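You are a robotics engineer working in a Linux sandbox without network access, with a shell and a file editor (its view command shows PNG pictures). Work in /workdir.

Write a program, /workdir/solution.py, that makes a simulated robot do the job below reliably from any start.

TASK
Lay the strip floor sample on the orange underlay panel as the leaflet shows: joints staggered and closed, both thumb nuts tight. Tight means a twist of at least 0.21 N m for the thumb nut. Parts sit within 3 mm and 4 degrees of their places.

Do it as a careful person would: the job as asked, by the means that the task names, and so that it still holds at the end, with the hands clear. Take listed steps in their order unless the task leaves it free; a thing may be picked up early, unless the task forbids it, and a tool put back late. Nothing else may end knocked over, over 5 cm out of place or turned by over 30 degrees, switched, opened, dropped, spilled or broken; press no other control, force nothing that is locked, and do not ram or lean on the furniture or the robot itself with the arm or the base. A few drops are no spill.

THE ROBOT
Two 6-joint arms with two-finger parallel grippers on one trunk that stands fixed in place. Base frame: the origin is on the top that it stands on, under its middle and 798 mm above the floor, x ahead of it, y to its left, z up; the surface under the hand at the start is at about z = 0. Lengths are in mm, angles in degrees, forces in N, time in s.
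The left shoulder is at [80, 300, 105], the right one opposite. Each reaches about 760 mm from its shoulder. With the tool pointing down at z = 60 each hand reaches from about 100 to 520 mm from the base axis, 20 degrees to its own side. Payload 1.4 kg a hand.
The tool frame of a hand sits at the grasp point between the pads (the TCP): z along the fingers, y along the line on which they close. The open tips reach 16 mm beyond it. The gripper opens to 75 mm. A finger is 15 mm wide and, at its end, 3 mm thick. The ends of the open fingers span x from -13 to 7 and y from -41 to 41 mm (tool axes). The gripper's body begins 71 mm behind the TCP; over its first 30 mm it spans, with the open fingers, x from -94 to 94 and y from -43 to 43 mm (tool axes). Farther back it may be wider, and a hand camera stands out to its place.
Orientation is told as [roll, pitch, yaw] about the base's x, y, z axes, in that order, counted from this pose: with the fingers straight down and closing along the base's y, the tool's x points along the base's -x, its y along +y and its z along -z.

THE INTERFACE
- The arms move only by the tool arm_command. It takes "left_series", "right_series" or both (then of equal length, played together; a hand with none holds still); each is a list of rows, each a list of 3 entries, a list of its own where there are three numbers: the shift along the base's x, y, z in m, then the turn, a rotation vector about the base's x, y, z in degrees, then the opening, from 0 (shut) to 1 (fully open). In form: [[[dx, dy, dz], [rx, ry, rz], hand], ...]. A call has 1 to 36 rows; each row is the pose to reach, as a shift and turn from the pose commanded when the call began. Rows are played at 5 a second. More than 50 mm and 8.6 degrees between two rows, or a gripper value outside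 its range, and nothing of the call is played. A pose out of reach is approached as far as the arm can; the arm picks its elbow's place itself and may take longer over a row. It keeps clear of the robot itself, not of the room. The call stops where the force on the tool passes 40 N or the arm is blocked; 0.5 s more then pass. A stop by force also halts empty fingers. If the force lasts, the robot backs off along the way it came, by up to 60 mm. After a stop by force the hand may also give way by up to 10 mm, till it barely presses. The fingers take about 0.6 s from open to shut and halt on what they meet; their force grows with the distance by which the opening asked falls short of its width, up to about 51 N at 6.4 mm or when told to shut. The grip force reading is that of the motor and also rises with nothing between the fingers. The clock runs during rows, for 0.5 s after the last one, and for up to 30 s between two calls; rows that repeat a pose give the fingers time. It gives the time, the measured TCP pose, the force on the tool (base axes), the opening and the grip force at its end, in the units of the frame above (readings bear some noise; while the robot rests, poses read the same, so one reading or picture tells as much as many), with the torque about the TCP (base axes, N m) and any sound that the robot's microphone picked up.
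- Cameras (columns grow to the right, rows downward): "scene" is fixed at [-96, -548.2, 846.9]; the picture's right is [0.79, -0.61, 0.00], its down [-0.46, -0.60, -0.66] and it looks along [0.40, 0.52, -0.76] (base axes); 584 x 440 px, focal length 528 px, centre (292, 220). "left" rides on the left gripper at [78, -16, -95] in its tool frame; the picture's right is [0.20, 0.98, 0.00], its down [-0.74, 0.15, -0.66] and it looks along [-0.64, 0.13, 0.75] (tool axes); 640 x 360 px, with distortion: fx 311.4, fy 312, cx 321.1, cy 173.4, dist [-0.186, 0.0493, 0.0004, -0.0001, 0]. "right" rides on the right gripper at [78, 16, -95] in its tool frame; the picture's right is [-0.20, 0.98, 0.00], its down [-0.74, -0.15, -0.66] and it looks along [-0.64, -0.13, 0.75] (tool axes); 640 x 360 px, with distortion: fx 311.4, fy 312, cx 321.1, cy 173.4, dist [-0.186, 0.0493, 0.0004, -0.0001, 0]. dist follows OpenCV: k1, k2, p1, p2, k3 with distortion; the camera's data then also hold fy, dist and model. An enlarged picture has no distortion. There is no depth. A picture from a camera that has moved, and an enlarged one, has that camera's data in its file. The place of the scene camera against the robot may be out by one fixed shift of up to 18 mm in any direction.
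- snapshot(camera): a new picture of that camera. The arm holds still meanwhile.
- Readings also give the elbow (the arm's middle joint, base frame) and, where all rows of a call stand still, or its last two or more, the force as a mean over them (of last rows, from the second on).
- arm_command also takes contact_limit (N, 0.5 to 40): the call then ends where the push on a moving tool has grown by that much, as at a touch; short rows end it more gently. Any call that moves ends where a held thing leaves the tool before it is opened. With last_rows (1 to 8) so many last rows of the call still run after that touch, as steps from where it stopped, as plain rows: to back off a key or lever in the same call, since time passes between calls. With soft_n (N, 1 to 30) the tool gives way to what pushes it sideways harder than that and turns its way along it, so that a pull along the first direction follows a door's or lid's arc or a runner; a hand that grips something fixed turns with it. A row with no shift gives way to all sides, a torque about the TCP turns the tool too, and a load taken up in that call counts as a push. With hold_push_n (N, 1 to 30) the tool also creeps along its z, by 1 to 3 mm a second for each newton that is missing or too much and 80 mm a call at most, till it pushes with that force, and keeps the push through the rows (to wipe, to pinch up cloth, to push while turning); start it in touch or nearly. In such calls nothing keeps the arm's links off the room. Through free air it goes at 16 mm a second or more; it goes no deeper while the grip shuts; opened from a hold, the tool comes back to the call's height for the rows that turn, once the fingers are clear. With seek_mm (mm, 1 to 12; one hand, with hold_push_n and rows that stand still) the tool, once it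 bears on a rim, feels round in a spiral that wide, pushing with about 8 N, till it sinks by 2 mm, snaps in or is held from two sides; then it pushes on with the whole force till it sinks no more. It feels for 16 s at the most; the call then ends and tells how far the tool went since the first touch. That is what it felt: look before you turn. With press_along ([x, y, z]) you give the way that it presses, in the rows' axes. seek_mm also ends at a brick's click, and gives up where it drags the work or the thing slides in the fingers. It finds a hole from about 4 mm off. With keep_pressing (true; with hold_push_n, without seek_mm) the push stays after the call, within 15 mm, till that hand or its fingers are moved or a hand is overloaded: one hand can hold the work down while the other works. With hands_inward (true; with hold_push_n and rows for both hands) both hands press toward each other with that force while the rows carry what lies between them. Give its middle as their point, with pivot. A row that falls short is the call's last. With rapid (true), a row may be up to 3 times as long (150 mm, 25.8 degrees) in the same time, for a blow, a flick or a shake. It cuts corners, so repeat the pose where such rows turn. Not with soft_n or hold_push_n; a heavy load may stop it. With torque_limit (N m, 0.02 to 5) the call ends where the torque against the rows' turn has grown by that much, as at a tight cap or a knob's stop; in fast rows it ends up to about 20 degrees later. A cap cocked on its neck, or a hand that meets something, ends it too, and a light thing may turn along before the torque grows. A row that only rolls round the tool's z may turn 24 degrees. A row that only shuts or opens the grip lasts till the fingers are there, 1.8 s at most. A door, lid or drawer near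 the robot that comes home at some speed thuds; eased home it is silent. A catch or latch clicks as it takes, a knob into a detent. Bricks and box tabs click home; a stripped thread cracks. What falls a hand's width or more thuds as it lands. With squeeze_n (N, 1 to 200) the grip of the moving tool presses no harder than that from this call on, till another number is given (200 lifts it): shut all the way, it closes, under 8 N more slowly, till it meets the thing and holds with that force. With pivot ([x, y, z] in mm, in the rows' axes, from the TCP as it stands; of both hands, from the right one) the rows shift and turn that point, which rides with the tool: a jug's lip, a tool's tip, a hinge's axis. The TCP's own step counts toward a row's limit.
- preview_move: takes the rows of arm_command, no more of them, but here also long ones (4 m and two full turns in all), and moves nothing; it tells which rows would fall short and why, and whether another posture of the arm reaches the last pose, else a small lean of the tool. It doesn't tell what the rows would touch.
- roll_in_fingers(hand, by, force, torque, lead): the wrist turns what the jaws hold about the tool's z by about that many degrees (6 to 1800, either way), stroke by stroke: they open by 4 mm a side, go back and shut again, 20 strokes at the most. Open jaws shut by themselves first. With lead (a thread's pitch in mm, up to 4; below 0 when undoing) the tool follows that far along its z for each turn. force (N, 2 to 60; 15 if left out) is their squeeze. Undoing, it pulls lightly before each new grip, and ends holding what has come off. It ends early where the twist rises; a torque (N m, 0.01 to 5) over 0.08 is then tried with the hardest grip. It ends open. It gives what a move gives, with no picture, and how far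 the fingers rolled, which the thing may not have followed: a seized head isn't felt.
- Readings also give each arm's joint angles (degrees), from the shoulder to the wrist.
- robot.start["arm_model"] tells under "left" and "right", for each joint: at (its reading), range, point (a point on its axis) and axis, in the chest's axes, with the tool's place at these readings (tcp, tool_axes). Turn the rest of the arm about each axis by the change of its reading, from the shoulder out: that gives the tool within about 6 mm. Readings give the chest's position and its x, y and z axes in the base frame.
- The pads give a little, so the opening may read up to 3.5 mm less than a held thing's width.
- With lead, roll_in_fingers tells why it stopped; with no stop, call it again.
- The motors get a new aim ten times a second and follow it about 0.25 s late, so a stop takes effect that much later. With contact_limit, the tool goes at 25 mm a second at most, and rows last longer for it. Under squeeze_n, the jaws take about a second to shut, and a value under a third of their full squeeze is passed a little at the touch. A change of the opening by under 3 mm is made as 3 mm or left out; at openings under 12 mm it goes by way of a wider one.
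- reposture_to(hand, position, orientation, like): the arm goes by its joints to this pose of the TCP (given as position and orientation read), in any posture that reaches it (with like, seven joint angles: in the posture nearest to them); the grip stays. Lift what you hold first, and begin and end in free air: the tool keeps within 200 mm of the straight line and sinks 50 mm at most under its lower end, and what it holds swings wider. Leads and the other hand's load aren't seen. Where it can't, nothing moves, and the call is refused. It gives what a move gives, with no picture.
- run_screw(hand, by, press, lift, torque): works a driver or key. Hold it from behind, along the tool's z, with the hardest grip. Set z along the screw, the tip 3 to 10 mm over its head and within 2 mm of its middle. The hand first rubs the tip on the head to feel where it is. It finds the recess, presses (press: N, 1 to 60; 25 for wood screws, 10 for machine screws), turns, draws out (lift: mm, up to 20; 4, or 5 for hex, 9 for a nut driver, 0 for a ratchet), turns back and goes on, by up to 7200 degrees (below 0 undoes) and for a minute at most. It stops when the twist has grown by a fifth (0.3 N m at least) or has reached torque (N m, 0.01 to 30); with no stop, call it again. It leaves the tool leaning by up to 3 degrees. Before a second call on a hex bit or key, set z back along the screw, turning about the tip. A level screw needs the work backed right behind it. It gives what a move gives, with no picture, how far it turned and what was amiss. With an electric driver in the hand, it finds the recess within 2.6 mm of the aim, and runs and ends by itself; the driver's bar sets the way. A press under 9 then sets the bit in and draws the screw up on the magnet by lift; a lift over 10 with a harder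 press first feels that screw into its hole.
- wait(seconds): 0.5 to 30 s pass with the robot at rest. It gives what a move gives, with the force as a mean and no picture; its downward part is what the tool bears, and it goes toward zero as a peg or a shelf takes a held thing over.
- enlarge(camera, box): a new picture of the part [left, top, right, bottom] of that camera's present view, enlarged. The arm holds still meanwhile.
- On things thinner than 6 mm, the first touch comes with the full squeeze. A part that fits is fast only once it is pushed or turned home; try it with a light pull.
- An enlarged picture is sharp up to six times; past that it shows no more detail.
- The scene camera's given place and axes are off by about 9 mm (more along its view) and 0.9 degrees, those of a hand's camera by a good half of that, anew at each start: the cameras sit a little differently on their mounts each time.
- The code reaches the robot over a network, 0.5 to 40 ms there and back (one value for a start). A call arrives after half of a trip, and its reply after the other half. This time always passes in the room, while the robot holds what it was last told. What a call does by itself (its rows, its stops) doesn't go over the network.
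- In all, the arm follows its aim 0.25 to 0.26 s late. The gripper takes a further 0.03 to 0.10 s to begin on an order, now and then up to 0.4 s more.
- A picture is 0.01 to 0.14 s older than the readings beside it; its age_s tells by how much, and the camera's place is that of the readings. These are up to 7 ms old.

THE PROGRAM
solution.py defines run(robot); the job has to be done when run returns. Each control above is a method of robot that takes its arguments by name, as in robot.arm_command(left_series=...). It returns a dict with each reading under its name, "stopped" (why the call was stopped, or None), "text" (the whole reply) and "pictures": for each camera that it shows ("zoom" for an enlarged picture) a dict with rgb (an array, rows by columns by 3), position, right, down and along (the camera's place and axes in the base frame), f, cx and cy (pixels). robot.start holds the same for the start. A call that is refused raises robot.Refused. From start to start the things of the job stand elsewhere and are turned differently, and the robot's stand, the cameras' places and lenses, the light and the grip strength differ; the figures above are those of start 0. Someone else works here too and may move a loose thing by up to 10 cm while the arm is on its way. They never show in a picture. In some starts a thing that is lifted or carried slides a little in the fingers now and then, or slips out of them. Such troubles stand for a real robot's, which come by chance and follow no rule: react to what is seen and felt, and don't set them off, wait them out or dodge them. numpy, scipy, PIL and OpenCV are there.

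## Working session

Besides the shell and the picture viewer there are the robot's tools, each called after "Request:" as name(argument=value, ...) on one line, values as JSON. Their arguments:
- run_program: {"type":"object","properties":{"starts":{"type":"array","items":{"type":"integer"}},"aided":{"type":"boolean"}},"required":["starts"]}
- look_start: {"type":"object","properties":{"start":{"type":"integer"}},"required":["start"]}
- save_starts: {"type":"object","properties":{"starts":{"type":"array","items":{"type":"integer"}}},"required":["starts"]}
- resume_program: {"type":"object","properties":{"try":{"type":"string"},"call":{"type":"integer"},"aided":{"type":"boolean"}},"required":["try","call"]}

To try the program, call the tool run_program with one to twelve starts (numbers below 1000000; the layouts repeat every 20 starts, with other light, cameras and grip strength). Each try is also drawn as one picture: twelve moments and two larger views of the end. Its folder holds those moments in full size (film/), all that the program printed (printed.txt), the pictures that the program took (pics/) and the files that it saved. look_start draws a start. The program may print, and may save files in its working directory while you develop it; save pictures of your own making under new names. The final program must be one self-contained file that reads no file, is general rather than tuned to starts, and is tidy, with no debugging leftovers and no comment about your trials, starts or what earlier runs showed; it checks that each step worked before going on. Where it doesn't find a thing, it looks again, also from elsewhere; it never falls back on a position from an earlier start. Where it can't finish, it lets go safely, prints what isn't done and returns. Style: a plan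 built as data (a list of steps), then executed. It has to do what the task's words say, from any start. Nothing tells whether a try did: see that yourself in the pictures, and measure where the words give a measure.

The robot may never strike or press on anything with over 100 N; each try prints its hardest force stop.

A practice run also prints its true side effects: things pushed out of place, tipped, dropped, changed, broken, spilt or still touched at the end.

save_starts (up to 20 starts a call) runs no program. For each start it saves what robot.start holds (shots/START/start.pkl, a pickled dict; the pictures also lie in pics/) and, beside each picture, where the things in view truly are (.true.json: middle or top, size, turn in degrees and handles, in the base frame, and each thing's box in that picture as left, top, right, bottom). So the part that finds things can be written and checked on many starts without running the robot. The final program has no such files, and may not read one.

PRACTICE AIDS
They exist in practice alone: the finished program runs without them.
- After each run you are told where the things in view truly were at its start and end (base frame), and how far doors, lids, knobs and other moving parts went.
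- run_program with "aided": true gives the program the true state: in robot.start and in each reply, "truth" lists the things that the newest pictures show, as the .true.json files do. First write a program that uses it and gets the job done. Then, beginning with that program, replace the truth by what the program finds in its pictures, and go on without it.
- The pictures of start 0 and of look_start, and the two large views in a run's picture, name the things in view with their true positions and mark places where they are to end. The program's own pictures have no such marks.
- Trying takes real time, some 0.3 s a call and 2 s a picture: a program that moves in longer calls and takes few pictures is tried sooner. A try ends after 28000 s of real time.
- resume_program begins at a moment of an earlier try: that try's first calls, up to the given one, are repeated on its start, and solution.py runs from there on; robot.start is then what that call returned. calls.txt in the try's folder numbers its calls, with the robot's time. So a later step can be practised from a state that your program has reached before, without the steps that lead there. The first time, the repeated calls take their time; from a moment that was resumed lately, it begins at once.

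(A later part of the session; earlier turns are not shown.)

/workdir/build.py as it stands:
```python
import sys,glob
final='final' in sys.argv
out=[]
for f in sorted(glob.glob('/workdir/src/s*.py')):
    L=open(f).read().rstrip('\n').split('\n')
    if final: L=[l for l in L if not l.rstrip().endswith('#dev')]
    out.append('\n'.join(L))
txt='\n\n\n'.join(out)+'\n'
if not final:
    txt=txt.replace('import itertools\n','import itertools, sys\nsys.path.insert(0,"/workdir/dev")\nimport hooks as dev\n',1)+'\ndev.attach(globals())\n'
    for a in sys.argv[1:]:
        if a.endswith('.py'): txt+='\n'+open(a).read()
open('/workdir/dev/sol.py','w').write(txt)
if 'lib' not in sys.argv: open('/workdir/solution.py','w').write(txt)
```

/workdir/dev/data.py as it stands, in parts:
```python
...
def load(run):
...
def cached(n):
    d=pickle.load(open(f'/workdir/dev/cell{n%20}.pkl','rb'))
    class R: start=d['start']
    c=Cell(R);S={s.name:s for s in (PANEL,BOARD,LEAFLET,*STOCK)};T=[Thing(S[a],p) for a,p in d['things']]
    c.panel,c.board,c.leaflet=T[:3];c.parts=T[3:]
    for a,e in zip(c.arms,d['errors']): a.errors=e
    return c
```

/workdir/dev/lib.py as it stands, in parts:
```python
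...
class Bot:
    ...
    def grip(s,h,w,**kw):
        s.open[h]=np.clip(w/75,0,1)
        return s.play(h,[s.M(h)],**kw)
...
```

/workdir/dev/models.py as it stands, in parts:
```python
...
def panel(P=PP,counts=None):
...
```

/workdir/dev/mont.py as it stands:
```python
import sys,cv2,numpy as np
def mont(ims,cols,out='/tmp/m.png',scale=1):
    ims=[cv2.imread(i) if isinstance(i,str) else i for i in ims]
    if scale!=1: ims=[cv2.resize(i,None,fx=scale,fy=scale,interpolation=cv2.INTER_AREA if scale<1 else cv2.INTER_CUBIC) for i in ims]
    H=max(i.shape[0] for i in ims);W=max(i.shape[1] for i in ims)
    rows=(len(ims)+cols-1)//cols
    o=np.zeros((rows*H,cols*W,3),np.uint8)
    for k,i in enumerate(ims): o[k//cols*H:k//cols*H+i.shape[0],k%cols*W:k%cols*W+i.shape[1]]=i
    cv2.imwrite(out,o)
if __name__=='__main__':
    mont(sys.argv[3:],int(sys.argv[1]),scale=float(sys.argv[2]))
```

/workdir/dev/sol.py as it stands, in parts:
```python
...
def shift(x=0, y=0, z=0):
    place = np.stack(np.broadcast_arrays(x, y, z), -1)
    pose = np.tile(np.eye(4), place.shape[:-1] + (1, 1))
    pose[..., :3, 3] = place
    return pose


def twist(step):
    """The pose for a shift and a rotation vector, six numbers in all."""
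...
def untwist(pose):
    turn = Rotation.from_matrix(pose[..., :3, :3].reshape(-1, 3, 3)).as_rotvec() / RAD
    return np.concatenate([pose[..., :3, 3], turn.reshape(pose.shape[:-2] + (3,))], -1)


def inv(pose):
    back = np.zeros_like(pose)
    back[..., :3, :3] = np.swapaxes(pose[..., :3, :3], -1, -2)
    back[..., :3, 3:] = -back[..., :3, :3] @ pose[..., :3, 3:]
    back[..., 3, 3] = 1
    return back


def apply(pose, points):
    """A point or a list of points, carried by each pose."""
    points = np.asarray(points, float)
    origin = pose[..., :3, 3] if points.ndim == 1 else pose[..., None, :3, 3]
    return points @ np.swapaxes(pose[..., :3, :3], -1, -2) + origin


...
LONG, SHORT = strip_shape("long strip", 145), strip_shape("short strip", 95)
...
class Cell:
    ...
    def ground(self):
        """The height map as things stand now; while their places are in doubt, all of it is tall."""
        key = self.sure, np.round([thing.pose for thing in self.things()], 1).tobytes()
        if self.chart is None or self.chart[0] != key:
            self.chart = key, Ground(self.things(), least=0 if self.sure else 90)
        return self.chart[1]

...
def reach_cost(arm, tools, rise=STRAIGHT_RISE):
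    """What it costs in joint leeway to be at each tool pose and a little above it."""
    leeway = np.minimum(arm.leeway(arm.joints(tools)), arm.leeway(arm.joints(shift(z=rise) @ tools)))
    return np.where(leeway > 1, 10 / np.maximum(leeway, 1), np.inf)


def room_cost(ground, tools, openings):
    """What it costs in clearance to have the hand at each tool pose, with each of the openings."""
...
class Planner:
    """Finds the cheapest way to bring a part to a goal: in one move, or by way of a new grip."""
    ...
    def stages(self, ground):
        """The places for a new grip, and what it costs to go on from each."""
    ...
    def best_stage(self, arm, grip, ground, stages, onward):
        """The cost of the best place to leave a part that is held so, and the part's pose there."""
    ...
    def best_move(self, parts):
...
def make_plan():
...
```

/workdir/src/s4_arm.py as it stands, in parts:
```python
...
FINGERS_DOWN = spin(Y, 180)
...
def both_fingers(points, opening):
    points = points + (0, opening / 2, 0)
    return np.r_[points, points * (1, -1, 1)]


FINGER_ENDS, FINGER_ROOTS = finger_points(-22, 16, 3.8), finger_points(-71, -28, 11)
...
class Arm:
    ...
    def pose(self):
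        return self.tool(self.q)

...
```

```bash
cd /workdir && cat src/s8_skills.py src/s9_job.py; cat dev/hooks.py; cat dev/lg; cat dev/data.py
```

```text
# ---------------------------------------------------------------- handling parts

def outline_points(thing):
    low, high = thing.shape.low, thing.shape.high
    return apply(thing.pose, grid(spaced(low[X], high[X], 25), (low[Y], high[Y]), [high[Z]]))


def look_at(cell, arm, points, near, distance, unlike=()):
    arm.opening, arm.drift = FULL_OPENING, np.eye(4)
    q = cell.viewpoint(arm, points, near, distance, unlike)
    if q is None:
        raise Trouble("the %s camera can't get a view" % arm.name)
    cell.travel(arm, q, rest=2)
    return cell.look(arm)


def register(cell, view, others=()):
    """Corrects the view's pose so that it has the panel in its known place; returns the correction."""
    panel = sight_panel(cell, [view], cell.panel.pose, (1.5, 1.5, 0.8, 0.25, 0.25, 0.4), others)
    if panel.score < 0.6:
        panel = max(panel, sight_panel(cell, [view], cell.panel.pose, (4, 4, 1, 0.3, 0.3, 1.2), others),
                    key=lambda panel: panel.score)
    dev.note('panel', cell, panel, [view], untwist(inv(cell.panel.pose) @ panel.pose))  #dev
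    if panel.score < 0.5:
        raise Trouble("the panel isn't where it was")
    correction = cell.panel.pose @ inv(panel.pose)
    view.pose = correction @ view.pose
    return correction


def inspect(cell, part, arm, near):
    """Fits a loose part anew to close views from two sides."""
    ground = Ground([cell.panel, cell.board] + cell.laid, bare=True)
    others, views = [thing for thing in cell.things() if thing is not part], []
    for _ in range(2):
        views.append(look_at(cell, arm, outline_points(part), near, 140 + part.shape.radius * 0.8, views))
    found = max(look_again(part, ground, views, others), best_fit(part.shape, [part.pose], views, others), key=quality)
    dev.note('inspect', cell, found, views, untwist(inv(part.pose) @ found.pose))  #dev
    if quality(found) < 0.55:
        raise Trouble("the %s isn't where it was" % part.shape.name)
    part.pose = found.pose
    return views


def take(cell, move):
    """Takes the part with the planned grip and lifts it."""
    part, arm = move.part, move.arm
    arm.opening = move.width + OPEN_TO_TAKE
    cell.travel(arm, arm.raised(arm.joints(shift(z=STRAIGHT_RISE) @ part.pose @ move.grip), 14), rest=2)
    view = cell.look(arm)
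    seen = fit(Thing(part.shape, part.pose), [view], level_spread(part.pose, 1.8, 0.6, 0.5, 0.8),
               [thing for thing in cell.things() if thing is not part])
    dev.note('last', cell, seen, [view], untwist(inv(part.pose) @ seen.pose))  #dev
    if seen.score < 0.5:
        raise Trouble("the %s isn't where it was" % part.shape.name)
    goal = seen.pose @ move.grip
    arm.glide(shift(z=STRAIGHT_RISE - 1) @ goal)
    if norm(arm.settle(goal, 1.2)[:3]) > 3:
        raise Trouble("the fingers don't get down round the %s" % part.shape.name)
    arm.jaws(0)
    dev.say('width', arm.width, arm.reply[arm.name + '_finger_force'])  #dev
    if not -4.5 < arm.width - move.width < 4:
        raise Trouble("the %s isn't in the fingers" % part.shape.name)
    arm.load, arm.grip_width = Thing(part.shape, inv(arm.pose) @ seen.pose), move.width
    cell.parts.remove(part)
    arm.glide(shift(z=STRAIGHT_RISE) @ goal)


def measure_load(cell, arm, views):
    """Finds how the part sits in the fingers, and returns where it is."""
    shape, expected = arm.load.shape, arm.pose @ arm.load.pose

    def merit(thing):
        return thing.score if shape is NUT else min(thing.score, max(thing.ends) + 0.1)

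    held = fit(Thing(shape, expected), views, (2, 1, 1.5, 1.5, 2, 1), cell.laid, 1.5)
    if merit(held) < 0.65:
        tries = [fit(Thing(shape, arm.pose @ spin(Y, turn) @ arm.load.pose), views, (7, 1, 4, 4, 4, 2), cell.laid, 2)
                 for turn in (0, -9, 9, -20, 20)]
        held = max([held] + tries, key=merit)
    dev.note('held', cell, held, views, untwist(inv(expected) @ held.pose))  #dev
    if held.score < 0.45:
        raise Trouble("the %s can't be made out in the fingers" % shape.name)
    arm.load = Thing(shape, inv(arm.pose) @ held.pose)
    return held.pose


def sight_load(cell, arm):
    """Finds the held part and the panel in the same pictures; returns the part's pose on the panel."""
    views = [cell.look(eye) for eye in (arm, cell.watcher) if eye]
    corrections = [register(cell, view, [Thing(arm.load.shape, arm.pose @ arm.load.pose)]) for view in views]
    arm.drift = corrections[0] @ arm.drift
    return inv(cell.panel.pose) @ measure_load(cell, arm, views)


def let_go(cell, arm, extra=OPEN_TO_LEAVE):
    """Opens the fingers and lifts them off the part, which then counts as loose."""
    part, arm.load = Thing(arm.load.shape, arm.pose @ arm.load.pose), None
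    cell.parts.append(part)
    arm.jaws(arm.grip_width + extra)
    rise = part.corners[:, Z].max() + 5 - apply(arm.pose, both_fingers(FINGER_ENDS, arm.width))[:, Z].min()
    arm.glide(shift(z=min(rise, STRAIGHT_RISE)) @ arm.pose)
    if rise > STRAIGHT_RISE:
        arm.lift(rise - STRAIGHT_RISE)
    return part


def put_down(cell, arm, planner):
    """Leaves the held part in a free, level place from which it can go on best."""
    stages = planner.stages(cell.ground())
    for _ in range(3):
        cost, tool = planner.best_stage(arm, inv(arm.load.pose), cell.ground(), *stages)
        if not np.isfinite(cost):
            break
        cell.travel(arm, arm.joints(shift(z=33) @ tool), rest=2)
        before = arm.load.pose
        measure_load(cell, arm, [cell.look(arm)])
        if norm(untwist(inv(before) @ arm.load.pose)) < 5:
            arm.settle(shift(z=0.5) @ tool @ before @ inv(arm.load.pose), 1.5, 50)
            return let_go(cell, arm, 9)
    raise Trouble("no place to put the %s down" % arm.load.shape.name)


def push(cell, part, frame, side, stroke, depth, back_off):
    """Pushes a part along the y axis of a frame with the shut fingers, and lifts them again."""
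    arm, touch = plan_push(cell, part, frame, side, stroke, depth, back_off)
    start, end = (frame @ shift(y=side * y) @ touch for y in (back_off, -stroke))
    arm.opening = 0
    cell.travel(arm, arm.joints(shift(z=STRAIGHT_RISE) @ start), rest=2)
    if norm(arm.settle(start, 1.2)[:3]) > 3:
        raise Trouble("the fingers don't get down beside the %s" % part.shape.name)
    arm.glide(end, 25, 0.8)
    arm.glide(shift(z=6) @ frame @ shift(y=side * (6 - stroke)) @ touch)
    arm.lift(STRAIGHT_RISE)
    return arm


def draw_nearer(cell, part):
    """Draws a part that lies too far out toward the nearer arm."""
    frame = levelled(part.pose, BOARD_TOP)
    foot = min((arm.foot[:3, 3] for arm in cell.arms), key=lambda foot: norm(foot - part.centre))
    side = -np.sign(apply(inv(frame), foot)[Y])
    if part.shape is NUT or tilt_of(part.pose) > 45 or norm(foot - part.centre) < 400:
        raise Trouble("no grip reaches the %s" % part.shape.name)
    push(cell, part, frame, side, 45, 2.5, 12)
    cell.parts.remove(part)
    raise Trouble("the %s had to be drawn nearer" % part.shape.name)


def fetch(cell, shape, goal):
    """Gets a part of that shape into a hand, held so that it can be laid at the goal; returns the arm."""
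    planner, inspected = Planner(cell, shape, goal, cell.ground()), None
    for _ in range(9):
        for arm in (arm for arm in cell.arms if arm.load):
            if np.isfinite(planner.laying_costs(arm, inv(arm.load.pose)[None]).min()):
                return arm, planner
            put_down(cell, arm, planner)
        parts = [part for part in cell.parts if part.shape is shape]
        if not parts:
            raise Trouble("no %s is to be found" % shape.name)
        move = planner.best_move([inspected] if inspected in parts else parts)
        dev.say('move', shape.name, move.arm and move.arm.name, round(move.cost, 1), move.staged, move.arm and untwist(move.grip @ inv(FINGERS_DOWN)))  #dev
        if move.arm is None and (inspected is None or len(parts) == 1):
            draw_nearer(cell, move.part)
        elif move.arm is None:
            inspected = None
        elif move.part is not inspected:
            inspect(cell, move.part, move.arm, move.arm.joints(move.part.pose @ move.grip))
            inspected = move.part
        else:
            take(cell, move)
            if move.staged:
                put_down(cell, move.arm, planner)
    raise Trouble("the %s can't be brought to its place" % shape.name)


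def carry(cell, shape, place):
    """Brings a part over its place on the panel, and measures it there; returns the arm."""
    for _ in range(3):
        arm, planner = fetch(cell, shape, cell.panel.pose @ place)
        costs = planner.laying_costs(arm, inv(arm.load.pose)[None])[:, 0]
        tool = planner.goals[costs.argmin()] @ inv(arm.load.pose)
        cell.travel(arm, arm.raised(arm.joints(shift(z=8) @ tool), 42), rest=2)
        sight_load(cell, arm)
        if np.isfinite(planner.laying_costs(arm, inv(arm.load.pose)[None]).min()):
            return arm
    raise Trouble("the %s keeps shifting in the fingers" % shape.name)


def holding_at(cell, arm, pose):
    """The tool's pose that holds the part at a pose on the panel."""
    return cell.panel.pose @ pose @ inv(arm.load.pose)


def sight_laid(cell, arm, part, spread):
    """Looks at a part on the panel from above, and returns its pose there."""
    points = np.r_[outline_points(part), outline_points(part), outline_points(cell.panel)]
    view = look_at(cell, arm, points, arm.q, 250)
    correction = register(cell, view)
    seen = fit(Thing(part.shape, part.pose), [view], spread, [thing for thing in cell.things() if thing is not part], 1.5)
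    dev.note('laid', cell, seen, [view], untwist(inv(part.pose) @ seen.pose))  #dev
    if seen.score < 0.5:
        raise Trouble("the %s doesn't lie as it should" % part.shape.name)
    pose = inv(cell.panel.pose) @ seen.pose
    if norm(untwist(inv(cell.panel.pose) @ correction @ cell.panel.pose)[[0, 1, 5]] * (1, 1, 2)) > 2:
        cell.move_panel(inv(correction) @ cell.panel.pose)
    part.pose = cell.panel.pose @ pose
    return pose


def accept(cell, part):
    cell.parts.remove(part)
    cell.laid.append(part)
# ---------------------------------------------------------------- the steps of the job

SHORT_OF_HOME = 14.0


def set_strip_down(cell, shape, place):
    """Sets a strip down a little short of its place, and returns it and the arm."""
    start, inward = shift(y=-SHORT_OF_HOME) @ place, -np.sign(place[X, 3])
    arm = carry(cell, shape, start)
    for _ in range(3):
        if len(cell.laid) % 2:
            # Between the heights of the rail and of the row's first strip, it moves that one up to its rail.
            end = (inv(cell.panel.pose) @ cell.laid[-1].pose)[X, 3] - inward * (cell.laid[-1].shape.high[X] + shape.high[X])
            outside, inside = min(inward * (end - place[X, 3]), 1) - 2.5, 1.2
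        else:
            outside = inside = 1.5
        arm.glide(holding_at(cell, arm, shift(inward * outside, 0, STRAIGHT_RISE + 1) @ start))
        arm.settle(holding_at(cell, arm, shift(inward * outside, 0, 13) @ start), 0.8)
        if inside != outside:
            arm.glide(holding_at(cell, arm, shift(inward * inside, 0, 13) @ start), 20, 0.8)
        arm.glide(holding_at(cell, arm, shift(inward * inside) @ start), 30, 0.8)
        miss = untwist(inv(start) @ sight_load(cell, arm))
        dev.say('down at', miss)  #dev
        if miss[Z] + abs(miss[4]) * RAD * shape.high[X] < 3.5:
            strip = let_go(cell, arm)
            strip.pose = cell.panel.pose @ start @ flat(miss[X], miss[Y], 0, miss[5])
            return strip, arm
        arm.glide(shift(z=STRAIGHT_RISE - miss[Z]) @ arm.pose)
        sight_load(cell, arm)
    raise Trouble("the %s doesn't go down between its neighbours" % shape.name)


def lying_near(cell, shape, place, bounds):
    """A loose part of that shape that lies at the place within bounds on its six freedoms, or None."""
    for part in cell.parts:
        if part.shape is shape and (np.abs(untwist(inv(cell.panel.pose @ place) @ part.pose)) < bounds).all():
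            return part
    return None


def lay_strip(cell, shape, place):
    strip = lying_near(cell, shape, place, (6, 35, 2.5, 3, 3, 10))
    if not strip:
        strip, _ = set_strip_down(cell, shape, place)
    for beyond in (1.5, 2.5, 4, 6):
        offset = untwist(inv(cell.panel.pose @ place) @ strip.pose)
        frame = cell.panel.pose @ place @ shift(offset[X], offset[Y])
        arm = push(cell, strip, frame, -1, beyond - offset[Y], 6, 6)
        strip.pose = cell.panel.pose @ place @ shift(offset[X])
        miss = untwist(inv(place) @ sight_laid(cell, arm, strip, (1.5, 3, 0.15, 0.1, 0.1, 1)))
        dev.say('laid at', miss)  #dev
        if abs(miss[Y]) + abs(miss[5]) * RAD * shape.high[X] < 1.2:
            strip.pose = cell.panel.pose @ place @ shift(miss[X])
            return accept(cell, strip)
    raise Trouble("the joint of the %s doesn't close" % shape.name)


def recover(cell):
    """Lifts the hands clear after a mishap and looks at everything anew."""
    cell.watcher, cell.sure = None, False
    for arm in cell.arms:
        if not cell.parked(arm):
            if not arm.load and 8 < arm.width < FULL_OPENING - 4:
                arm.jaws(arm.width + OPEN_TO_LEAVE)
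            arm.lift(25)
    take_stock(cell)


Step = collections.namedtuple("Step", "name action shape place")


def make_plan():
    plan = []
    for row, (left, right) in enumerate([(LONG, SHORT), (SHORT, LONG)] * 2):
        y = WALL_Y - 25 - ROW_PITCH * row
        plan += [Step("row %d, left strip" % (row + 1), lay_strip, left, shift(left.high[X] - 120, y, UNDERLAY)),
                 Step("row %d, right strip" % (row + 1), lay_strip, right, shift(120 - right.high[X], y, UNDERLAY))]
    return plan


def carry_out(cell, step):
    for tries_left in range(5, -1, -1):
        try:
            return step.action(cell, step.shape, step.place)
        except Trouble as trouble:
            print("%s: %s" % (step.name, trouble))
            dev.say('TROUBLE', step.name, trouble)  #dev
            if not tries_left:
                raise
        recover(cell)


def run(robot):
    cell, plan = Cell(robot), make_plan()
    try:
        survey(cell)
        while plan:
            dev.say('STEP', plan[0].name)  #dev
            carry_out(cell, plan[0])
            del plan[0]
    except (Trouble, robot.Refused) as trouble:
        print("Stopped: %s. Not done: %s." % (trouble, "; ".join(step.name for step in plan)))
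    dev.finish(cell)  #dev
import pickle,time,os,numpy as np,cv2
np.set_printoptions(precision=2,suppress=True,linewidth=200)
G={};MOT=[];LOG=[];N=[0];T0=time.process_time()
def attach(g): G['g']=g
def motion(arm,batch,options):
    r=arm.reply
    MOT.append(dict(arm=arm.name,rows=batch,q=arm.q,force=r.get(arm.name+'_wrist_force'),torque=r.get(arm.name+'_torque'),opt=options,stopped=r['stopped'],clock=r['clock'],load=arm.load is not None,width=arm.width))
    if r['stopped']: say('   STOP',arm.name,r['clock'],r['stopped'])
def say(*a):
    with open('log.txt','a') as f: print(*a,file=f)
def cpu(): return round(time.process_time()-T0,1)
def save(name,obj): pickle.dump(obj,open(name,'wb'))
def draw(view,things,scale=1,cover=True,colour=(0,255,0),others=()):
    g=G['g'];im=cv2.resize(view.rgb[:,:,::-1],None,fx=scale,fy=scale,interpolation=cv2.INTER_CUBIC)
    if cover:
        c,_=cv2.findContours(cv2.resize(view.covered,None,fx=scale,fy=scale,interpolation=cv2.INTER_NEAREST),cv2.RETR_LIST,cv2.CHAIN_APPROX_SIMPLE);cv2.drawContours(im,c,-1,(255,255,0),1)
    for t in things:
        i,_=g['visible_edges'](t,view,[o for o in list(things)+list(others) if o is not t])
        if not len(i): continue
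        sh=t.shape;A,B=[view.pixels(g['apply'](t.pose,sh.points[i]+sh.steps[i]*f)) for f in(-.25,.25)]
        for a,b in zip(A,B): cv2.line(im,tuple((((a+.5)*scale-.5)*16).astype(int)),tuple((((b+.5)*scale-.5)*16).astype(int)),colour,1,cv2.LINE_AA,4)
    return im
ROBOT=[None]
def note(tag,cell,thing,views,*more):
    N[0]+=1
    say(f'[{N[0]}] {tag} {thing.shape.name} s{thing.score:.2f} e{np.round(getattr(thing,"ends",0),2)} n{getattr(thing,"seen",0)}',*more,'t',max(a.reply['clock'] for a in cell.arms))
    cv2.imwrite(f'n{N[0]:03d}_{tag}.jpg',draw(views[-1],[thing],1.5,others=[t for t in cell.things() if t.shape is not thing.shape]),[1,85])

def truth(cell):
    g=G['g']
    r=cell.robot.snapshot(camera='scene');T=r.get('truth')
    if not T: return
    T=T['things'] if isinstance(T,dict) else T
    p=[t for t in T if t['name']=='underlay panel']
    if not p: return
    P=g['inv'](g['flat'](*p[0]['centre'][:2],9,p[0]['yaw']))
    for t in T:
        c=g['apply'](P,t['centre'])
        if abs(c[:2]).max()<130 and t['name'] not in('underlay panel','blue work board'): say('TRUE',t['name'],c.round(1),t['yaw']-p[0]['yaw'],t['tilt'])
def finish(cell):
    save('mot.pkl',MOT);print('cpu',cpu())
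    for a in cell.arms:
        if not a.load: cell.park(a)
    truth(cell)
#!/bin/bash
# lg run [pattern to drop]
d=$(ls -d /workdir/runs/*_start$1 | tail -1); grep -v -E "^(learn|spot|misses|leaflet|board|stock| +-?[0-9]|${2:-zzz})" $d/log.txt | sed -E 's/ +/ /g; s/\[ /[/g' | cut -c1-170
import pickle,glob,json,numpy as np,sol,re
from sol import *
from mont import mont
def load(run):
    if isinstance(run,int): run=sorted(glob.glob(f'/workdir/runs/*_start{run}/survey.pkl'))[-1]
    d=pickle.load(open(run,'rb'))
    class R: start=d['start']
    c=Cell(R);c.panel=Thing(PANEL,d['panel'])
    for a,e in zip(c.arms,d['errors']): a.errors=e
    V=[]
    for v in d['views']:
        a=c.arms[v['arm']=='right'];w=View(v['pic'],a.camera(v['q']));w.arm,w.q=a,v['q'];w.cover(a.blinds(),2);V.append(w)
    return c,V,d
AB={'long floor strip':LONG,'short floor strip':SHORT,'skirting board':SKIRTING,'threshold bar':THRESHOLD,'thumb nut':NUT,'blue work board':BOARD,'strip floor leaflet':LEAFLET}
def truth(n,panel):
    T={}
    for c in ['scene','left','right']:
        for t in json.load(open(f'/workdir/shots/{n%20}/pics/000_{c}.true.json'))['things']: T[t['name'],tuple(t['centre'])]=t
    p=[t for t in T.values() if t['name']=='underlay panel'][0]
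    G=levelled(panel,0)@inv(flat(p['centre'][0],p['centre'][1],0,p['yaw']))
    return [(AB[t['name']],apply(G,t['centre']),t['yaw']+yaw_of(G),t['tilt']) for t in T.values() if t['name'] in AB]
def crops(things,views,n=4,size=200,scale=2,others=()):
    ims=[]
    for v in best_views(things[0],views,n):
        px=v.pixels(things[0].corners);cx=(px.min(0)+px.max(0))/2;r=max((px.max(0)-px.min(0)).max()/2+10,30);s=size*scale/2/r
        im=dev.draw(v,things,s,others=others)
        M=np.float32([[1,0,size*scale/2-cx[0]*s],[0,1,size*scale/2-cx[1]*s]]);ims.append(cv2.warpAffine(im,M,(size*scale,)*2))
    return ims+[np.zeros((size*scale,size*scale,3),np.uint8)]*(n-len(ims))
def cached(n):
    d=pickle.load(open(f'/workdir/dev/cell{n%20}.pkl','rb'))
    class R: start=d['start']
    c=Cell(R);S={s.name:s for s in (PANEL,BOARD,LEAFLET,*STOCK)};T=[Thing(S[a],p) for a,p in d['things']]
    c.panel,c.board,c.leaflet=T[:3];c.parts=T[3:]
    for a,e in zip(c.arms,d['errors']): a.errors=e
    return c
```

View /workdir/start0/pics/000_scene.png

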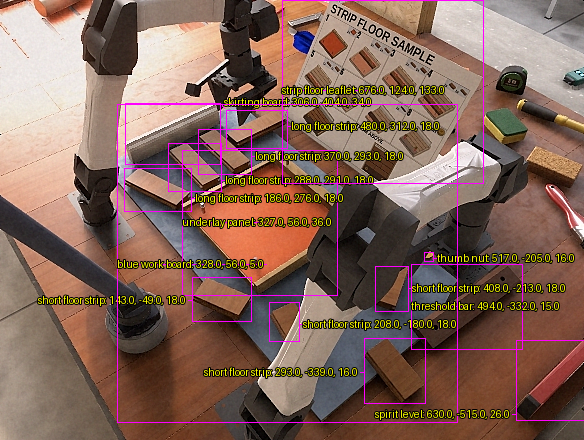

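```bash
cd /workdir && ls runs | head -50; ls runs/001*/pics | head -30; ls dev; ls *.png *.jpg 2>/dev/null
```

```text
002_start0
003_start0
004_start0
005_start0
006_start0
006_start14
007_start0
008_start14
009_start100
009_start103
009_start112
009_start113
010_start101
010_start102
010_start104
010_start105
010_start106
010_start107
010_start108
010_start109
010_start110
010_start111
010_start114
010_start115
011_start100
012_start100
013_start100
013_start114
__pycache__
c1.py
c2.py
c3.py
c4.py
cache.py
calib.py
cell0.pkl
cell1.pkl
cell10.pkl
cell11.pkl
cell12.pkl
cell13.pkl
cell14.pkl
cell15.pkl
cell2.pkl
cell3.pkl
cell4.pkl
cell5.pkl
cell6.pkl
cell7.pkl
cell8.pkl
cell9.pkl
d1.py
d2.py
d3.py
d4.py
data.py
det.sh
f1.py
f2.py
fake.py
hooks.py
k1.py
k2.py
lg
lib.py
m1.py
models.py
mont.py
p1.py
recal.py
rect.py
sol.py
t1.py
t2.py
t3.py
t4.py
t5.py
t6.py
t7.py
t8.py
vis.py
x_fine.py
x_strips.py
x_survey.pyls: cannot access 'runs/001*/pics': No such file or directory
```

```bash
cd /workdir && python3 - <<'E'
import json,glob
for n in range(20):
    T={}
    for c in ['scene','left','right']:
        for t in json.load(open(f'/workdir/shots/{n}/pics/000_{c}.true.json'))['things']: T[t['name'],tuple(t['centre'])]=t
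    ab={'long floor strip':'L','short floor strip':'S','skirting board':'K','threshold bar':'T','thumb nut':'N','underlay panel':'P'}
    print(n,' '.join(f"{ab[t['name']]}({t['centre'][0]:.0f},{t['centre'][1]:.0f},{t['centre'][2]:.0f}|{t['yaw']:.0f},{t['tilt']:.0f})" for t in sorted(T.values(),key=lambda t:t['name'],reverse=True) if t['name'] in ab and ab[t['name']] in 'PKTN'))
E
```

```text
0 P(327,56,36|-89,0) N(518,395,12|-25,47) N(517,-205,16|-82,0) T(494,-332,15|178,15) K(306,404,34|1,0)
1 P(341,-100,36|-90,0) N(545,211,8|148,12) N(383,-431,16|-172,0) T(315,-493,17|91,4) K(327,249,34|0,0)
2 P(385,-168,36|-90,0) N(482,247,7|125,0) N(555,-545,16|-85,0) T(384,-523,18|-18,0) K(372,181,34|0,0)
3 P(302,16,36|79,0) N(561,368,16|-68,0) N(425,-387,12|-141,45) T(312,-304,18|-6,0) K(376,358,34|-6,0)
4 P(406,-2,36|180,0) N(480,395,7|31,0) N(470,-388,11|8,46) T(347,-394,17|128,4) K(327,403,32|25,6)
5 P(330,-132,36|-89,0) N(524,152,12|2,43) N(496,-500,16|95,0) T(342,-526,17|-71,4) K(310,217,34|1,0)
6 P(392,-102,36|-90,0) N(568,278,16|-107,0) N(572,-426,16|50,0) T(379,-418,18|0,0) K(316,300,31|19,7)
7 P(391,-50,36|-90,0) N(404,349,7|-151,0) N(387,-252,16|-97,0) T(562,-441,16|171,11) K(377,299,34|0,0)
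8 P(391,-150,36|-90,0) N(574,219,16|24,0) N(556,-144,16|-3,0) T(414,-548,17|-81,4) K(380,244,33|-153,7)
9 P(384,-68,36|-89,0) N(577,184,9|-165,14) N(366,-317,16|-42,0) T(347,-409,18|-179,0) K(414,342,11|-177,90)
10 P(358,15,36|-90,0) N(674,279,7|-105,0) N(397,-393,7|88,0) T(342,-301,18|0,0) K(458,383,34|-8,0)
11 P(380,85,36|-89,0) N(528,478,9|-52,14) N(502,-218,16|-73,0) T(492,-288,18|-5,0) K(363,495,25|-5,0)
12 P(454,5,36|89,0) N(547,354,16|-90,0) N(533,-384,12|57,51) T(319,-337,18|100,0) K(377,353,34|0,0)
13 P(391,200,36|-90,0) N(516,586,12|-160,51) N(453,-69,16|149,0) T(215,-85,18|122,0) K(361,576,34|165,0)
14 P(391,-50,36|-90,0) N(591,193,9|-13,14) N(532,-441,9|129,13) T(377,-366,18|0,0) K(329,376,11|-6,90)
15 P(391,0,36|-90,0) N(379,163,16|-159,0) N(481,-387,12|-82,46) T(283,-339,18|4,0) K(377,349,34|0,0)
16 P(391,0,36|-90,0) N(281,301,16|102,0) N(279,-334,16|90,0) T(389,-395,17|-107,4) K(377,349,34|0,0)
17 P(391,-100,36|-90,0) N(573,-388,16|136,0) T(377,-416,18|0,0) K(412,295,25|-1,0)
18 P(428,13,36|3,0) N(547,352,16|-90,0) N(540,-347,16|3,0) T(370,-370,18|-28,0) K(342,367,34|-16,0)
19 P(448,-167,36|89,0) N(552,237,12|179,44) N(554,-518,16|-120,0) T(337,-548,17|43,4) K(377,199,34|0,0)
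```

```bash
cd /workdir && ls runs/002_start0 runs/002_start0/pics | head -60; cat dev/mont.py; cat dev/x_strips.py dev/x_survey.py dev/cache.py
```

```text
runs/002_start0:
calls.txt
film
film.png
pics
printed.txt
solution.py

runs/002_start0/pics:
000_left.json
000_left.png
000_right.json
000_right.png
000_scene.json
000_scene.png
001_zoom.json
001_zoom.png
002_zoom.json
002_zoom.png
003_zoom.json
003_zoom.png
004_zoom.json
004_zoom.png
005_zoom.json
005_zoom.png
006_zoom.json
006_zoom.png
import sys,cv2,numpy as np
def mont(ims,cols,out='/tmp/m.png',scale=1):
    ims=[cv2.imread(i) if isinstance(i,str) else i for i in ims]
    if scale!=1: ims=[cv2.resize(i,None,fx=scale,fy=scale,interpolation=cv2.INTER_AREA if scale<1 else cv2.INTER_CUBIC) for i in ims]
    H=max(i.shape[0] for i in ims);W=max(i.shape[1] for i in ims)
    rows=(len(ims)+cols-1)//cols
    o=np.zeros((rows*H,cols*W,3),np.uint8)
    for k,i in enumerate(ims): o[k//cols*H:k//cols*H+i.shape[0],k%cols*W:k%cols*W+i.shape[1]]=i
    cv2.imwrite(out,o)
if __name__=='__main__':
    mont(sys.argv[3:],int(sys.argv[1]),scale=float(sys.argv[2]))
def run(robot):
    cell=Cell(robot)
    survey(cell)
    print(len(cell.parts))
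    try:
      for row,(a,b) in enumerate([(LONG,SHORT),(SHORT,LONG)]):
        y=WALL_Y-25-45*row
        lay_strip(cell,a,shift(-120+a.high[0],y,UNDERLAY),14)
        lay_strip(cell,b,shift(120-b.high[0],y,UNDERLAY),14)
    finally:
        dev.save('mot.pkl',dev.MOT)
def run(robot):
    cell=Cell(robot)
    raw=[];look=Cell.look
    def look2(self,arm):
        v=look(self,arm);raw.append(v);return v
    Cell.look=look2
    try:
        views=calibrate(cell)
        print('panel',cell.panel.pose[:3,3],yaw_of(cell.panel.pose),'clock',cell.arms[1].reply['clock'],'cpu',dev.cpu())
    finally:
        out=[dict(arm=v.arm.name,q=v.q,pic=dict(rgb=v.rgb,f=v.focal[0],fy=v.focal[1],cx=v.middle[0]+.5,cy=v.middle[1]+.5,dist=v.bend)) for v in raw]
        dev.save('survey.pkl',dict(views=out,errors=[a.errors for a in cell.arms],panel=cell.panel and cell.panel.pose,start=robot.start,mot=dev.MOT))
from data import *
import sys
dev.say=lambda *a: 0
for n in map(int,sys.argv[1:]):
    c,V,d=load(n);c.board=find_board(c,V);c.leaflet=find_leaflet(c,V);m=c.board.centre
    F=Search(c,V,m-(330,620,0),m+(380,620,0),False).find(STOCK)
    pickle.dump(dict(start={k:v for k,v in d['start'].items()},errors=d['errors'],things=[(t.shape.name,t.pose) for t in c.fixtures()+F]),open(f'/workdir/dev/cell{n%20}.pkl','wb'))
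    print(n,len(F),end='; ')
```

```bash
cd /workdir && python3 dev/mont.py 3 0.6 runs/002_start0/pics/00[1-6]_zoom.png; python3 -c "
import cv2;print(cv2.imread('/tmp/m.png').shape)"
```

```text
(528, 1050, 3)
```

View /tmp/m.png

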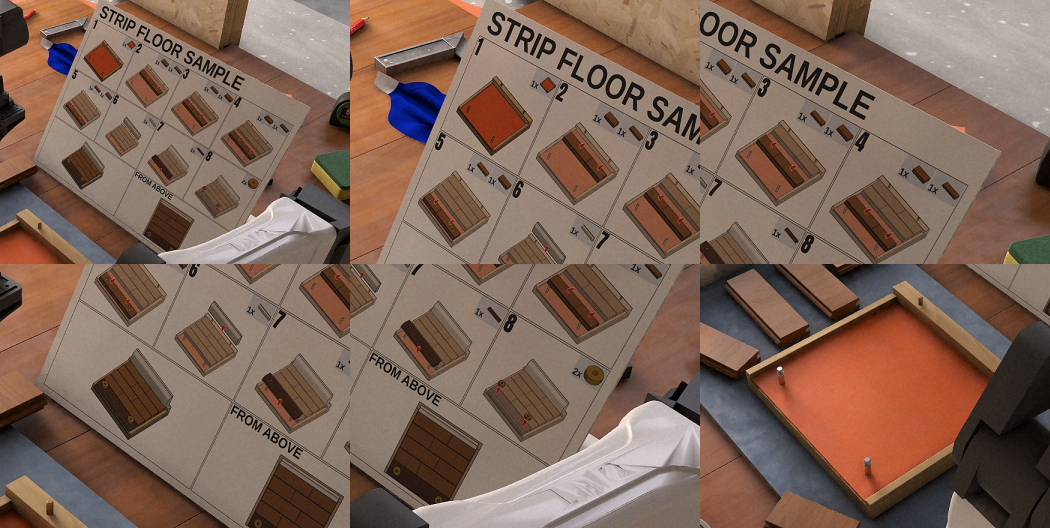

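```bash
cd /workdir && ls -la --time-style=full-iso runs/013_start100 | awk '{print $7,$9}' | sed -n '2,8p;$p'; ls -la --time-style=full-iso -t runs/013_start100 | awk '{print $7,$9}' | head -8;  ls -la --time-style=full-iso -tr runs/013_start100 | awk '{print $7,$9}' | head -8; ls -la --time-style=full-iso -tr runs/013_start114 | awk '{print $7,$9}' | sed -n '2,5p;$p'; head -c 1500 runs/013_start100/calls.txt; tail -3 runs/013_start100/calls.txt | cut -c1-300; cat runs/013_start100/printed.txt; grep -c snapshot runs/013_start100/calls.txt
```

```text
21:59:49.671081723 .
21:41:02.323034173 ..
00:00:00.000000000 calls.txt
21:59:49.631081721 film
00:00:00.000000000 film.png
21:59:14.713089182 log.txt
21:59:11.167637257 mot.pkl
21:41:01.032511662 solution.py
 
21:59:49.671081723 .
21:59:49.631081721 film
21:59:14.713089182 log.txt
21:59:14.702475115 pics
21:59:11.167637257 mot.pkl
21:59:11.167637257 printed.txt
21:59:11.165225065 n101_laid.jpg
 
00:00:00.000000000 film.png
00:00:00.000000000 calls.txt
21:41:01.032511662 solution.py
21:41:02.323034173 ..
21:43:43.485088817 n001_refind.jpg
21:44:22.980499996 n002_inspect.jpg
21:44:27.099121842 n003_last.jpg
00:00:00.000000000 film.png
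00:00:00.000000000 calls.txt
21:41:02.323034173 ..
21:41:02.330841620 solution.py
22:05:25.543095889 .
1 1.6 s arm_command
2 3.0 s reposture_to
3 4.5 s arm_command
4 5.9 s reposture_to
5 11.1 s arm_command
6 11.1 s snapshot
7 17.3 s arm_command
8 17.3 s snapshot
9 19.0 s arm_command
10 19.0 s snapshot
11 20.8 s arm_command
12 20.8 s snapshot
13 22.9 s arm_command
14 22.9 s snapshot
15 24.9 s arm_command
16 24.9 s snapshot
17 29.3 s arm_command
18 29.3 s snapshot
19 31.3 s arm_command
20 31.3 s snapshot
21 33.9 s arm_command
22 34.0 s snapshot
23 38.2 s arm_command
24 38.2 s snapshot
25 41.0 s arm_command
26 41.0 s snapshot
27 43.4 s arm_command
28 43.4 s snapshot
29 47.3 s arm_command
30 51.4 s arm_command
31 51.4 s snapshot
32 53.1 s arm_command
33 53.1 s snapshot
34 54.7 s arm_command
35 54.7 s snapshot
36 57.0 s arm_command
37 57.0 s snapshot
38 58.6 s arm_command
39 58.6 s snapshot
40 60.3 s arm_command
41 60.3 s snapshot
42 64.5 s arm_command
43 64.6 s snapshot
44 67.6 s arm_command
45 67.6 s snapshot
46 72.2 s arm_command
47 72.2 s snapshot
48 74.2 s arm_command
49 74.2 s snapshot
50 76.2 s arm_command
51 76.2 s snapshot
52 77.8 s arm_command
53 77.8 s snapshot
54 81.8 s arm_command
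55 86.1 s arm_command
56 86.1 s snapshot
57 93.2 s arm_command
58 93.2 s snapshot
59 95.2 s arm_command
60 99.2 s arm_command
61 99.2 s snapshot
62 106.5 s arm_command
63 106.5 s snapshot
64 123.0 s arm_command
65 127.0 s arm_command
66 127.0 s snapshot
67 128.7 s arm_command
68 128.7 s snapshot
69 130.9 s arm_command
70 130.9 s snapshot
71 132.1 s arm_command
72 134.8 s arm_command
73 136.4 457 767.0 s snapshot
458 770.2 s arm_command
459 770.2 s snapshot
row 3, left strip: the joint of the long strip doesn't close
row 3, right strip: the short strip doesn't lie as it should
cpu 42.6
114
```

```bash
cd /workdir && dev/lg 114 '   glide|   settle' | head -40; grep '^stock' runs/013_start114/log.txt | head -3 | cut -c1-600
```

```text
[1] refind panel s0.84 e[0.76 0.84] n1738 [0.05 0.02 -0.06 0. -0.04 -0.02] t 104.5
STEP row 1, left strip
move long strip left 2.5 False [-3.15 0. 19.96 0. -24. 0. ]
[2] inspect long strip s0.75 e[0.75 0.71] n265 [-0.25 -1.63 1.72 -0.62 0.4 0.08] t 129.4
move long strip left 2.6 False [-3.15 0. 19.96 0. -24. 0. ]
[3] last long strip s0.94 e[0.33 0.78] n85 [-0.1 1.26 -1.54 -0.29 -0.37 -0.05] t 131.8
width 49.1 50.4
[4] panel panel s0.81 e[0.33 0.86] n109 [-0.52 -0.06 1.09 -0.02 -0.24 -0.05] t 140.7
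[5] held long strip s0.77 e[0.73 0.58] n70 [1.52 0.26 1.73 0.62 -0.7 -0.31] t 140.7
TROUBLE row 1, left strip no place to put the long strip down
[6] refind panel s0.67 e[0.48 0.77] n1532 [-0.83 0.23 0.75 -0.05 0.06 0.08] t 175.5
[7] refind panel s0.61 e[0.42 0.7 ] n1570 [0.3 0.03 0.28 0.05 -0.12 -0.04] t 204.9
[8] refind panel s0.65 e[0.47 0.82] n1731 [0.29 -0.09 -0.07 0.04 -0.14 -0.09] t 237.6
[9] refind panel s0.71 e[0.53 0.83] n1771 [-0.06 0.08 -0.06 0.07 -0.16 0.02] t 267.9
[10] refind panel s0.71 e[0.52 0.83] n1771 [-0. -0. -0.07 0.08 -0.16 0. ] t 267.9
TROUBLE row 1, left strip no place to put the long strip down
[11] refind panel s0.70 e[0.45 0.9 ] n1315 [0.15 0.04 -0.55 -0.16 0.01 0.1 ] t 312.4
[12] refind panel s0.61 e[0.43 0.91] n1354 [-0.09 -0.11 -0.4 -0.18 0.02 0.02] t 340.2
[13] refind panel s0.63 e[0.42 0.89] n1373 [-0.11 -0.14 0.08 -0.01 -0.07 -0. ] t 372.0
[14] refind panel s0.63 e[0.42 0.89] n1370 [-0.01 -0. 0.08 -0.01 -0.07 -0. ] t 398.2
[15] refind panel s0.63 e[0.42 0.89] n1370 [0.01 0.01 0.07 -0.01 -0.07 -0. ] t 398.2
TROUBLE row 1, left strip no place to put the long strip down
[16] refind panel s0.69 e[0.52 0.84] n1613 [0.03 -0.2 0.26 -0.08 0.14 -0.08] t 442.4
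[17] refind panel s0.68 e[0.52 0.81] n1585 [-0.1 -0.03 0.61 -0.19 -0.03 0.04] t 474.1
[18] refind panel s0.72 e[0.51 0.72] n1554 [-0.04 -0.09 0.73 -0.24 -0.01 0.05] t 504.4
[19] refind panel s0.72 e[0.51 0.72] n1554 [0. -0. 0.73 -0.23 -0.01 -0. ] t 531.5
[20] refind panel s0.72 e[0.51 0.72] n1557 [-0.01 0.01 0.73 -0.24 -0.01 0.01] t 531.5
TROUBLE row 1, left strip no place to put the long strip down
[21] refind panel s0.66 e[0.46 0.84] n1735 [0.29 0.78 -0.43 -0.13 -0.06 -0.03] t 575.8
[22] refind panel s0.69 e[0.46 0.85] n1818 [-0.12 -0.18 -0.27 -0.14 -0.11 -0.02] t 603.4
[23] refind panel s0.69 e[0.46 0.85] n1818 [-0. -0. -0.27 -0.14 -0.11 0. ] t 634.9
[24] refind panel s0.74 e[0.51 0.83] n1731 [0.03 -0.08 -0.14 -0.06 -0.11 -0.04] t 659.9
[25] refind panel s0.74 e[0.51 0.83] n1731 [-0. -0. -0.14 -0.06 -0.11 0. ] t 659.9
TROUBLE row 1, left strip no place to put the long strip down
[26] refind panel s0.62 e[0.3 0.83] n1533 [-0.43 -0.41 0.05 -0.45 0.23 0.15] t 707.5
[27] refind panel s0.62 e[0.39 0.84] n1425 [0.1 0.29 0.62 -0.04 0.06 -0.05] t 738.5
[28] refind panel s0.63 e[0.47 0.8 ] n1497 [-0.18 0.13 0.21 -0.1 0.06 0.05] t 768.1
[29] refind panel s0.65 e[0.56 0.8 ] n1514 [0.05 -0.1 0.37 -0.12 0.06 0.03] t 795.4
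[30] refind panel s0.65 e[0.56 0.8 ] n1516 [0. 0. 0.37 -0.12 0.06 -0. ] t 795.4
TROUBLE row 1, left strip no place to put the long strip down
stock [('ski', 329.0, 377.0, 10.0, -6, np.float64(0.76)), ('lon', 357.0, 187.0, 17.0, -91, np.float64(0.83)), ('lon', 522.0, 187.0, 16.0, -89, np.float64(0.82)), ('lon', 440.0, 187.0, 17.0, -90, np.float64(0.81)), ('lon', 275.0, 187.0, 17.0, -90, np.float64(0.78)), ('thr', 378.0, -366.0, 18.0, 0, np.float64(0.84)), ('sho', 196.0, -199.0, 17.0, 132, np.float64(0.8)), ('sho', 440.0, -261.0, 18.0, -89, np.float64(0.8)), ('sho', 522.0, -261.0, 17.0, -90, np.float64(0.77)), ('sho', 358.0, -262.0, 18.0, -89, np.float64(0.76)), ('thu', 593.0, 194.0, 8.0, -180, np.float64(0.83)), ('thu', 533.0, -442.0
stock [('ski', 329.0, 377.0, 12.0, -5, np.float64(0.8)), ('lon', 275.0, 187.0, 17.0, -91, np.float64(0.92)), ('thr', 379.0, -367.0, 17.0, 0, np.float64(0.82)), ('sho', 197.0, -199.0, 17.0, 132, np.float64(0.8)), ('sho', 441.0, -261.0, 17.0, -89, np.float64(0.82)), ('sho', 523.0, -261.0, 17.0, -90, np.float64(0.8)), ('sho', 358.0, -262.0, 18.0, -89, np.float64(0.85)), ('thu', 534.0, -443.0, 7.0, 90, np.float64(0.74)), ('thu', 502.0, -165.0, 16.0, 0, np.float64(0.57))]
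stock [('ski', 329.0, 377.0, 12.0, -5, np.float64(0.78)), ('lon', 275.0, 187.0, 17.0, -91, np.float64(0.86)), ('thr', 379.0, -367.0, 16.0, 0, np.float64(0.76)), ('sho', 197.0, -199.0, 17.0, 132, np.float64(0.81)), ('sho', 441.0, -261.0, 16.0, -89, np.float64(0.83)), ('sho', 523.0, -261.0, 16.0, -90, np.float64(0.82)), ('sho', 358.0, -262.0, 17.0, -90, np.float64(0.87)), ('thu', 535.0, -444.0, 6.0, 91, np.float64(0.75)), ('thu', 507.0, -164.0, 21.0, 129, np.float64(0.66))]
```

```bash
cd /workdir && for d in runs/010_* runs/009_*; do echo $d $(stat -c %y $d/solution.py | cut -c12-19) $(stat -c %y $d/pics/001* | head -1| cut -c12-19) $(stat -c %y $d/survey.pkl | cut -c12-19) $(tail -1 $d/calls.txt); done; for d in runs/013*; do ls --time-style=full-iso -l $d/n00[12]*.jpg $d/mot.pkl | awk '{print $7,$9}'; done
```

```text
runs/010_start101 20:34:57 20:43:03 54 85.1 s arm_command
runs/010_start102 20:33:47 20:43:11 54 86.2 s arm_command
runs/010_start104 20:34:23 20:43:27 54 85.8 s arm_command
runs/010_start105 20:34:22 20:43:35 54 86.0 s arm_command
runs/010_start106 20:35:07 20:43:42 54 88.4 s arm_command
runs/010_start107 20:34:21 20:43:52 54 92.5 s arm_command
runs/010_start108 20:33:46 20:44:00 54 88.0 s arm_command
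runs/010_start109 20:35:08 20:44:09 54 87.7 s arm_command
runs/010_start110 20:35:03 20:44:17 54 88.5 s arm_command
runs/010_start111 20:34:25 20:44:24 54 86.3 s arm_command
runs/010_start114 20:33:46 20:44:47 54 88.1 s arm_command
runs/010_start115 20:33:46 20:44:56 54 89.8 s arm_command
runs/009_start100 20:29:28 20:42:55 54 84.2 s arm_command
runs/009_start103 20:29:26 20:43:18 54 86.1 s arm_command
runs/009_start112 20:29:26 20:44:32 54 88.7 s arm_command
runs/009_start113 20:29:27 20:44:38 54 83.6 s arm_command
21:59:11.167637257 runs/013_start100/mot.pkl
21:43:43.485088817 runs/013_start100/n001_refind.jpg
21:44:22.980499996 runs/013_start100/n002_inspect.jpg
22:04:17.549775628 runs/013_start114/mot.pkl
21:43:36.752747311 runs/013_start114/n001_refind.jpg
21:44:17.911280010 runs/013_start114/n002_inspect.jpgstat: cannot statx 'runs/010_start101/pics/001*': No such file or directory
stat: cannot statx 'runs/010_start102/pics/001*': No such file or directory
stat: cannot statx 'runs/010_start104/pics/001*': No such file or directory
stat: cannot statx 'runs/010_start105/pics/001*': No such file or directory
stat: cannot statx 'runs/010_start106/pics/001*': No such file or directory
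stat: cannot statx 'runs/010_start107/pics/001*': No such file or directory
stat: cannot statx 'runs/010_start108/pics/001*': No such file or directory
stat: cannot statx 'runs/010_start109/pics/001*': No such file or directory
stat: cannot statx 'runs/010_start110/pics/001*': No such file or directory
stat: cannot statx 'runs/010_start111/pics/001*': No such file or directory
stat: cannot statx 'runs/010_start114/pics/001*': No such file or directory
stat: cannot statx 'runs/010_start115/pics/001*': No such file or directory
stat: cannot statx 'runs/009_start100/pics/001*': No such file or directory
stat: cannot statx 'runs/009_start103/pics/001*': No such file or directory
stat: cannot statx 'runs/009_start112/pics/001*': No such file or directory
stat: cannot statx 'runs/009_start113/pics/001*': No such file or directory
```

```bash
cd /workdir && export OMP_NUM_THREADS=1 OPENBLAS_NUM_THREADS=1 && python3 build.py lib && cat > dev/q1.py <<'E'
from data import *
import time
c=cached(14);c.sure=True
step=make_plan()[0]
goal=c.panel.pose@shift(y=-14)@step.place
P=Planner(c,LONG,goal,c.ground())
m=P.best_move([p for p in c.parts if p.shape is LONG])
print(m.arm.name,m.cost,untwist(m.grip@inv(FINGERS_DOWN)))
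a=m.arm
for d in ([0]*6,[1.5,.26,1.73,.62,-.7,-.3],[0,0,1,0,0,0],[0,0,2,0,0,0],[1.5,0,0,0,0,0]):
    g=inv(twist(d))@m.grip;T=goal@g
    print(d,reach_cost(a,T[None]),room_cost(c.ground(),T[None],[50,54]),apply(g,both_fingers(FINGER_ENDS,54))[:,2].min())
c.parts.remove(m.part)
t=time.time();S,on=P.stages(c.ground());print(len(S),time.time()-t,on.min())
g=inv(twist([1.5,.26,1.73,.62,-.7,-.3]))@m.grip
print(P.best_stage(a,g,c.ground(),S,on)[0],P.best_stage(a,m.grip,c.ground(),S,on)[0])
E
cd dev && python3 q1.py
```

```text
left 2.6131662028076055 [ -3.15   0.    19.96   0.   -24.     0.  ]
[0, 0, 0, 0, 0, 0] [0.55] [0.51] 2.5
[1.5, 0.26, 1.73, 0.62, -0.7, -0.3] [0.6] [inf] 0.5046495509223909
[0, 0, 1, 0, 0, 0] [0.55] [0.53] 1.5
[0, 0, 2, 0, 0, 0] [0.54] [inf] 0.5
[1.5, 0, 0, 0, 0, 0] [0.55] [0.51] 2.5
178 0.0658111572265625 3.3390924772121795
inf 3.993941554292485
```

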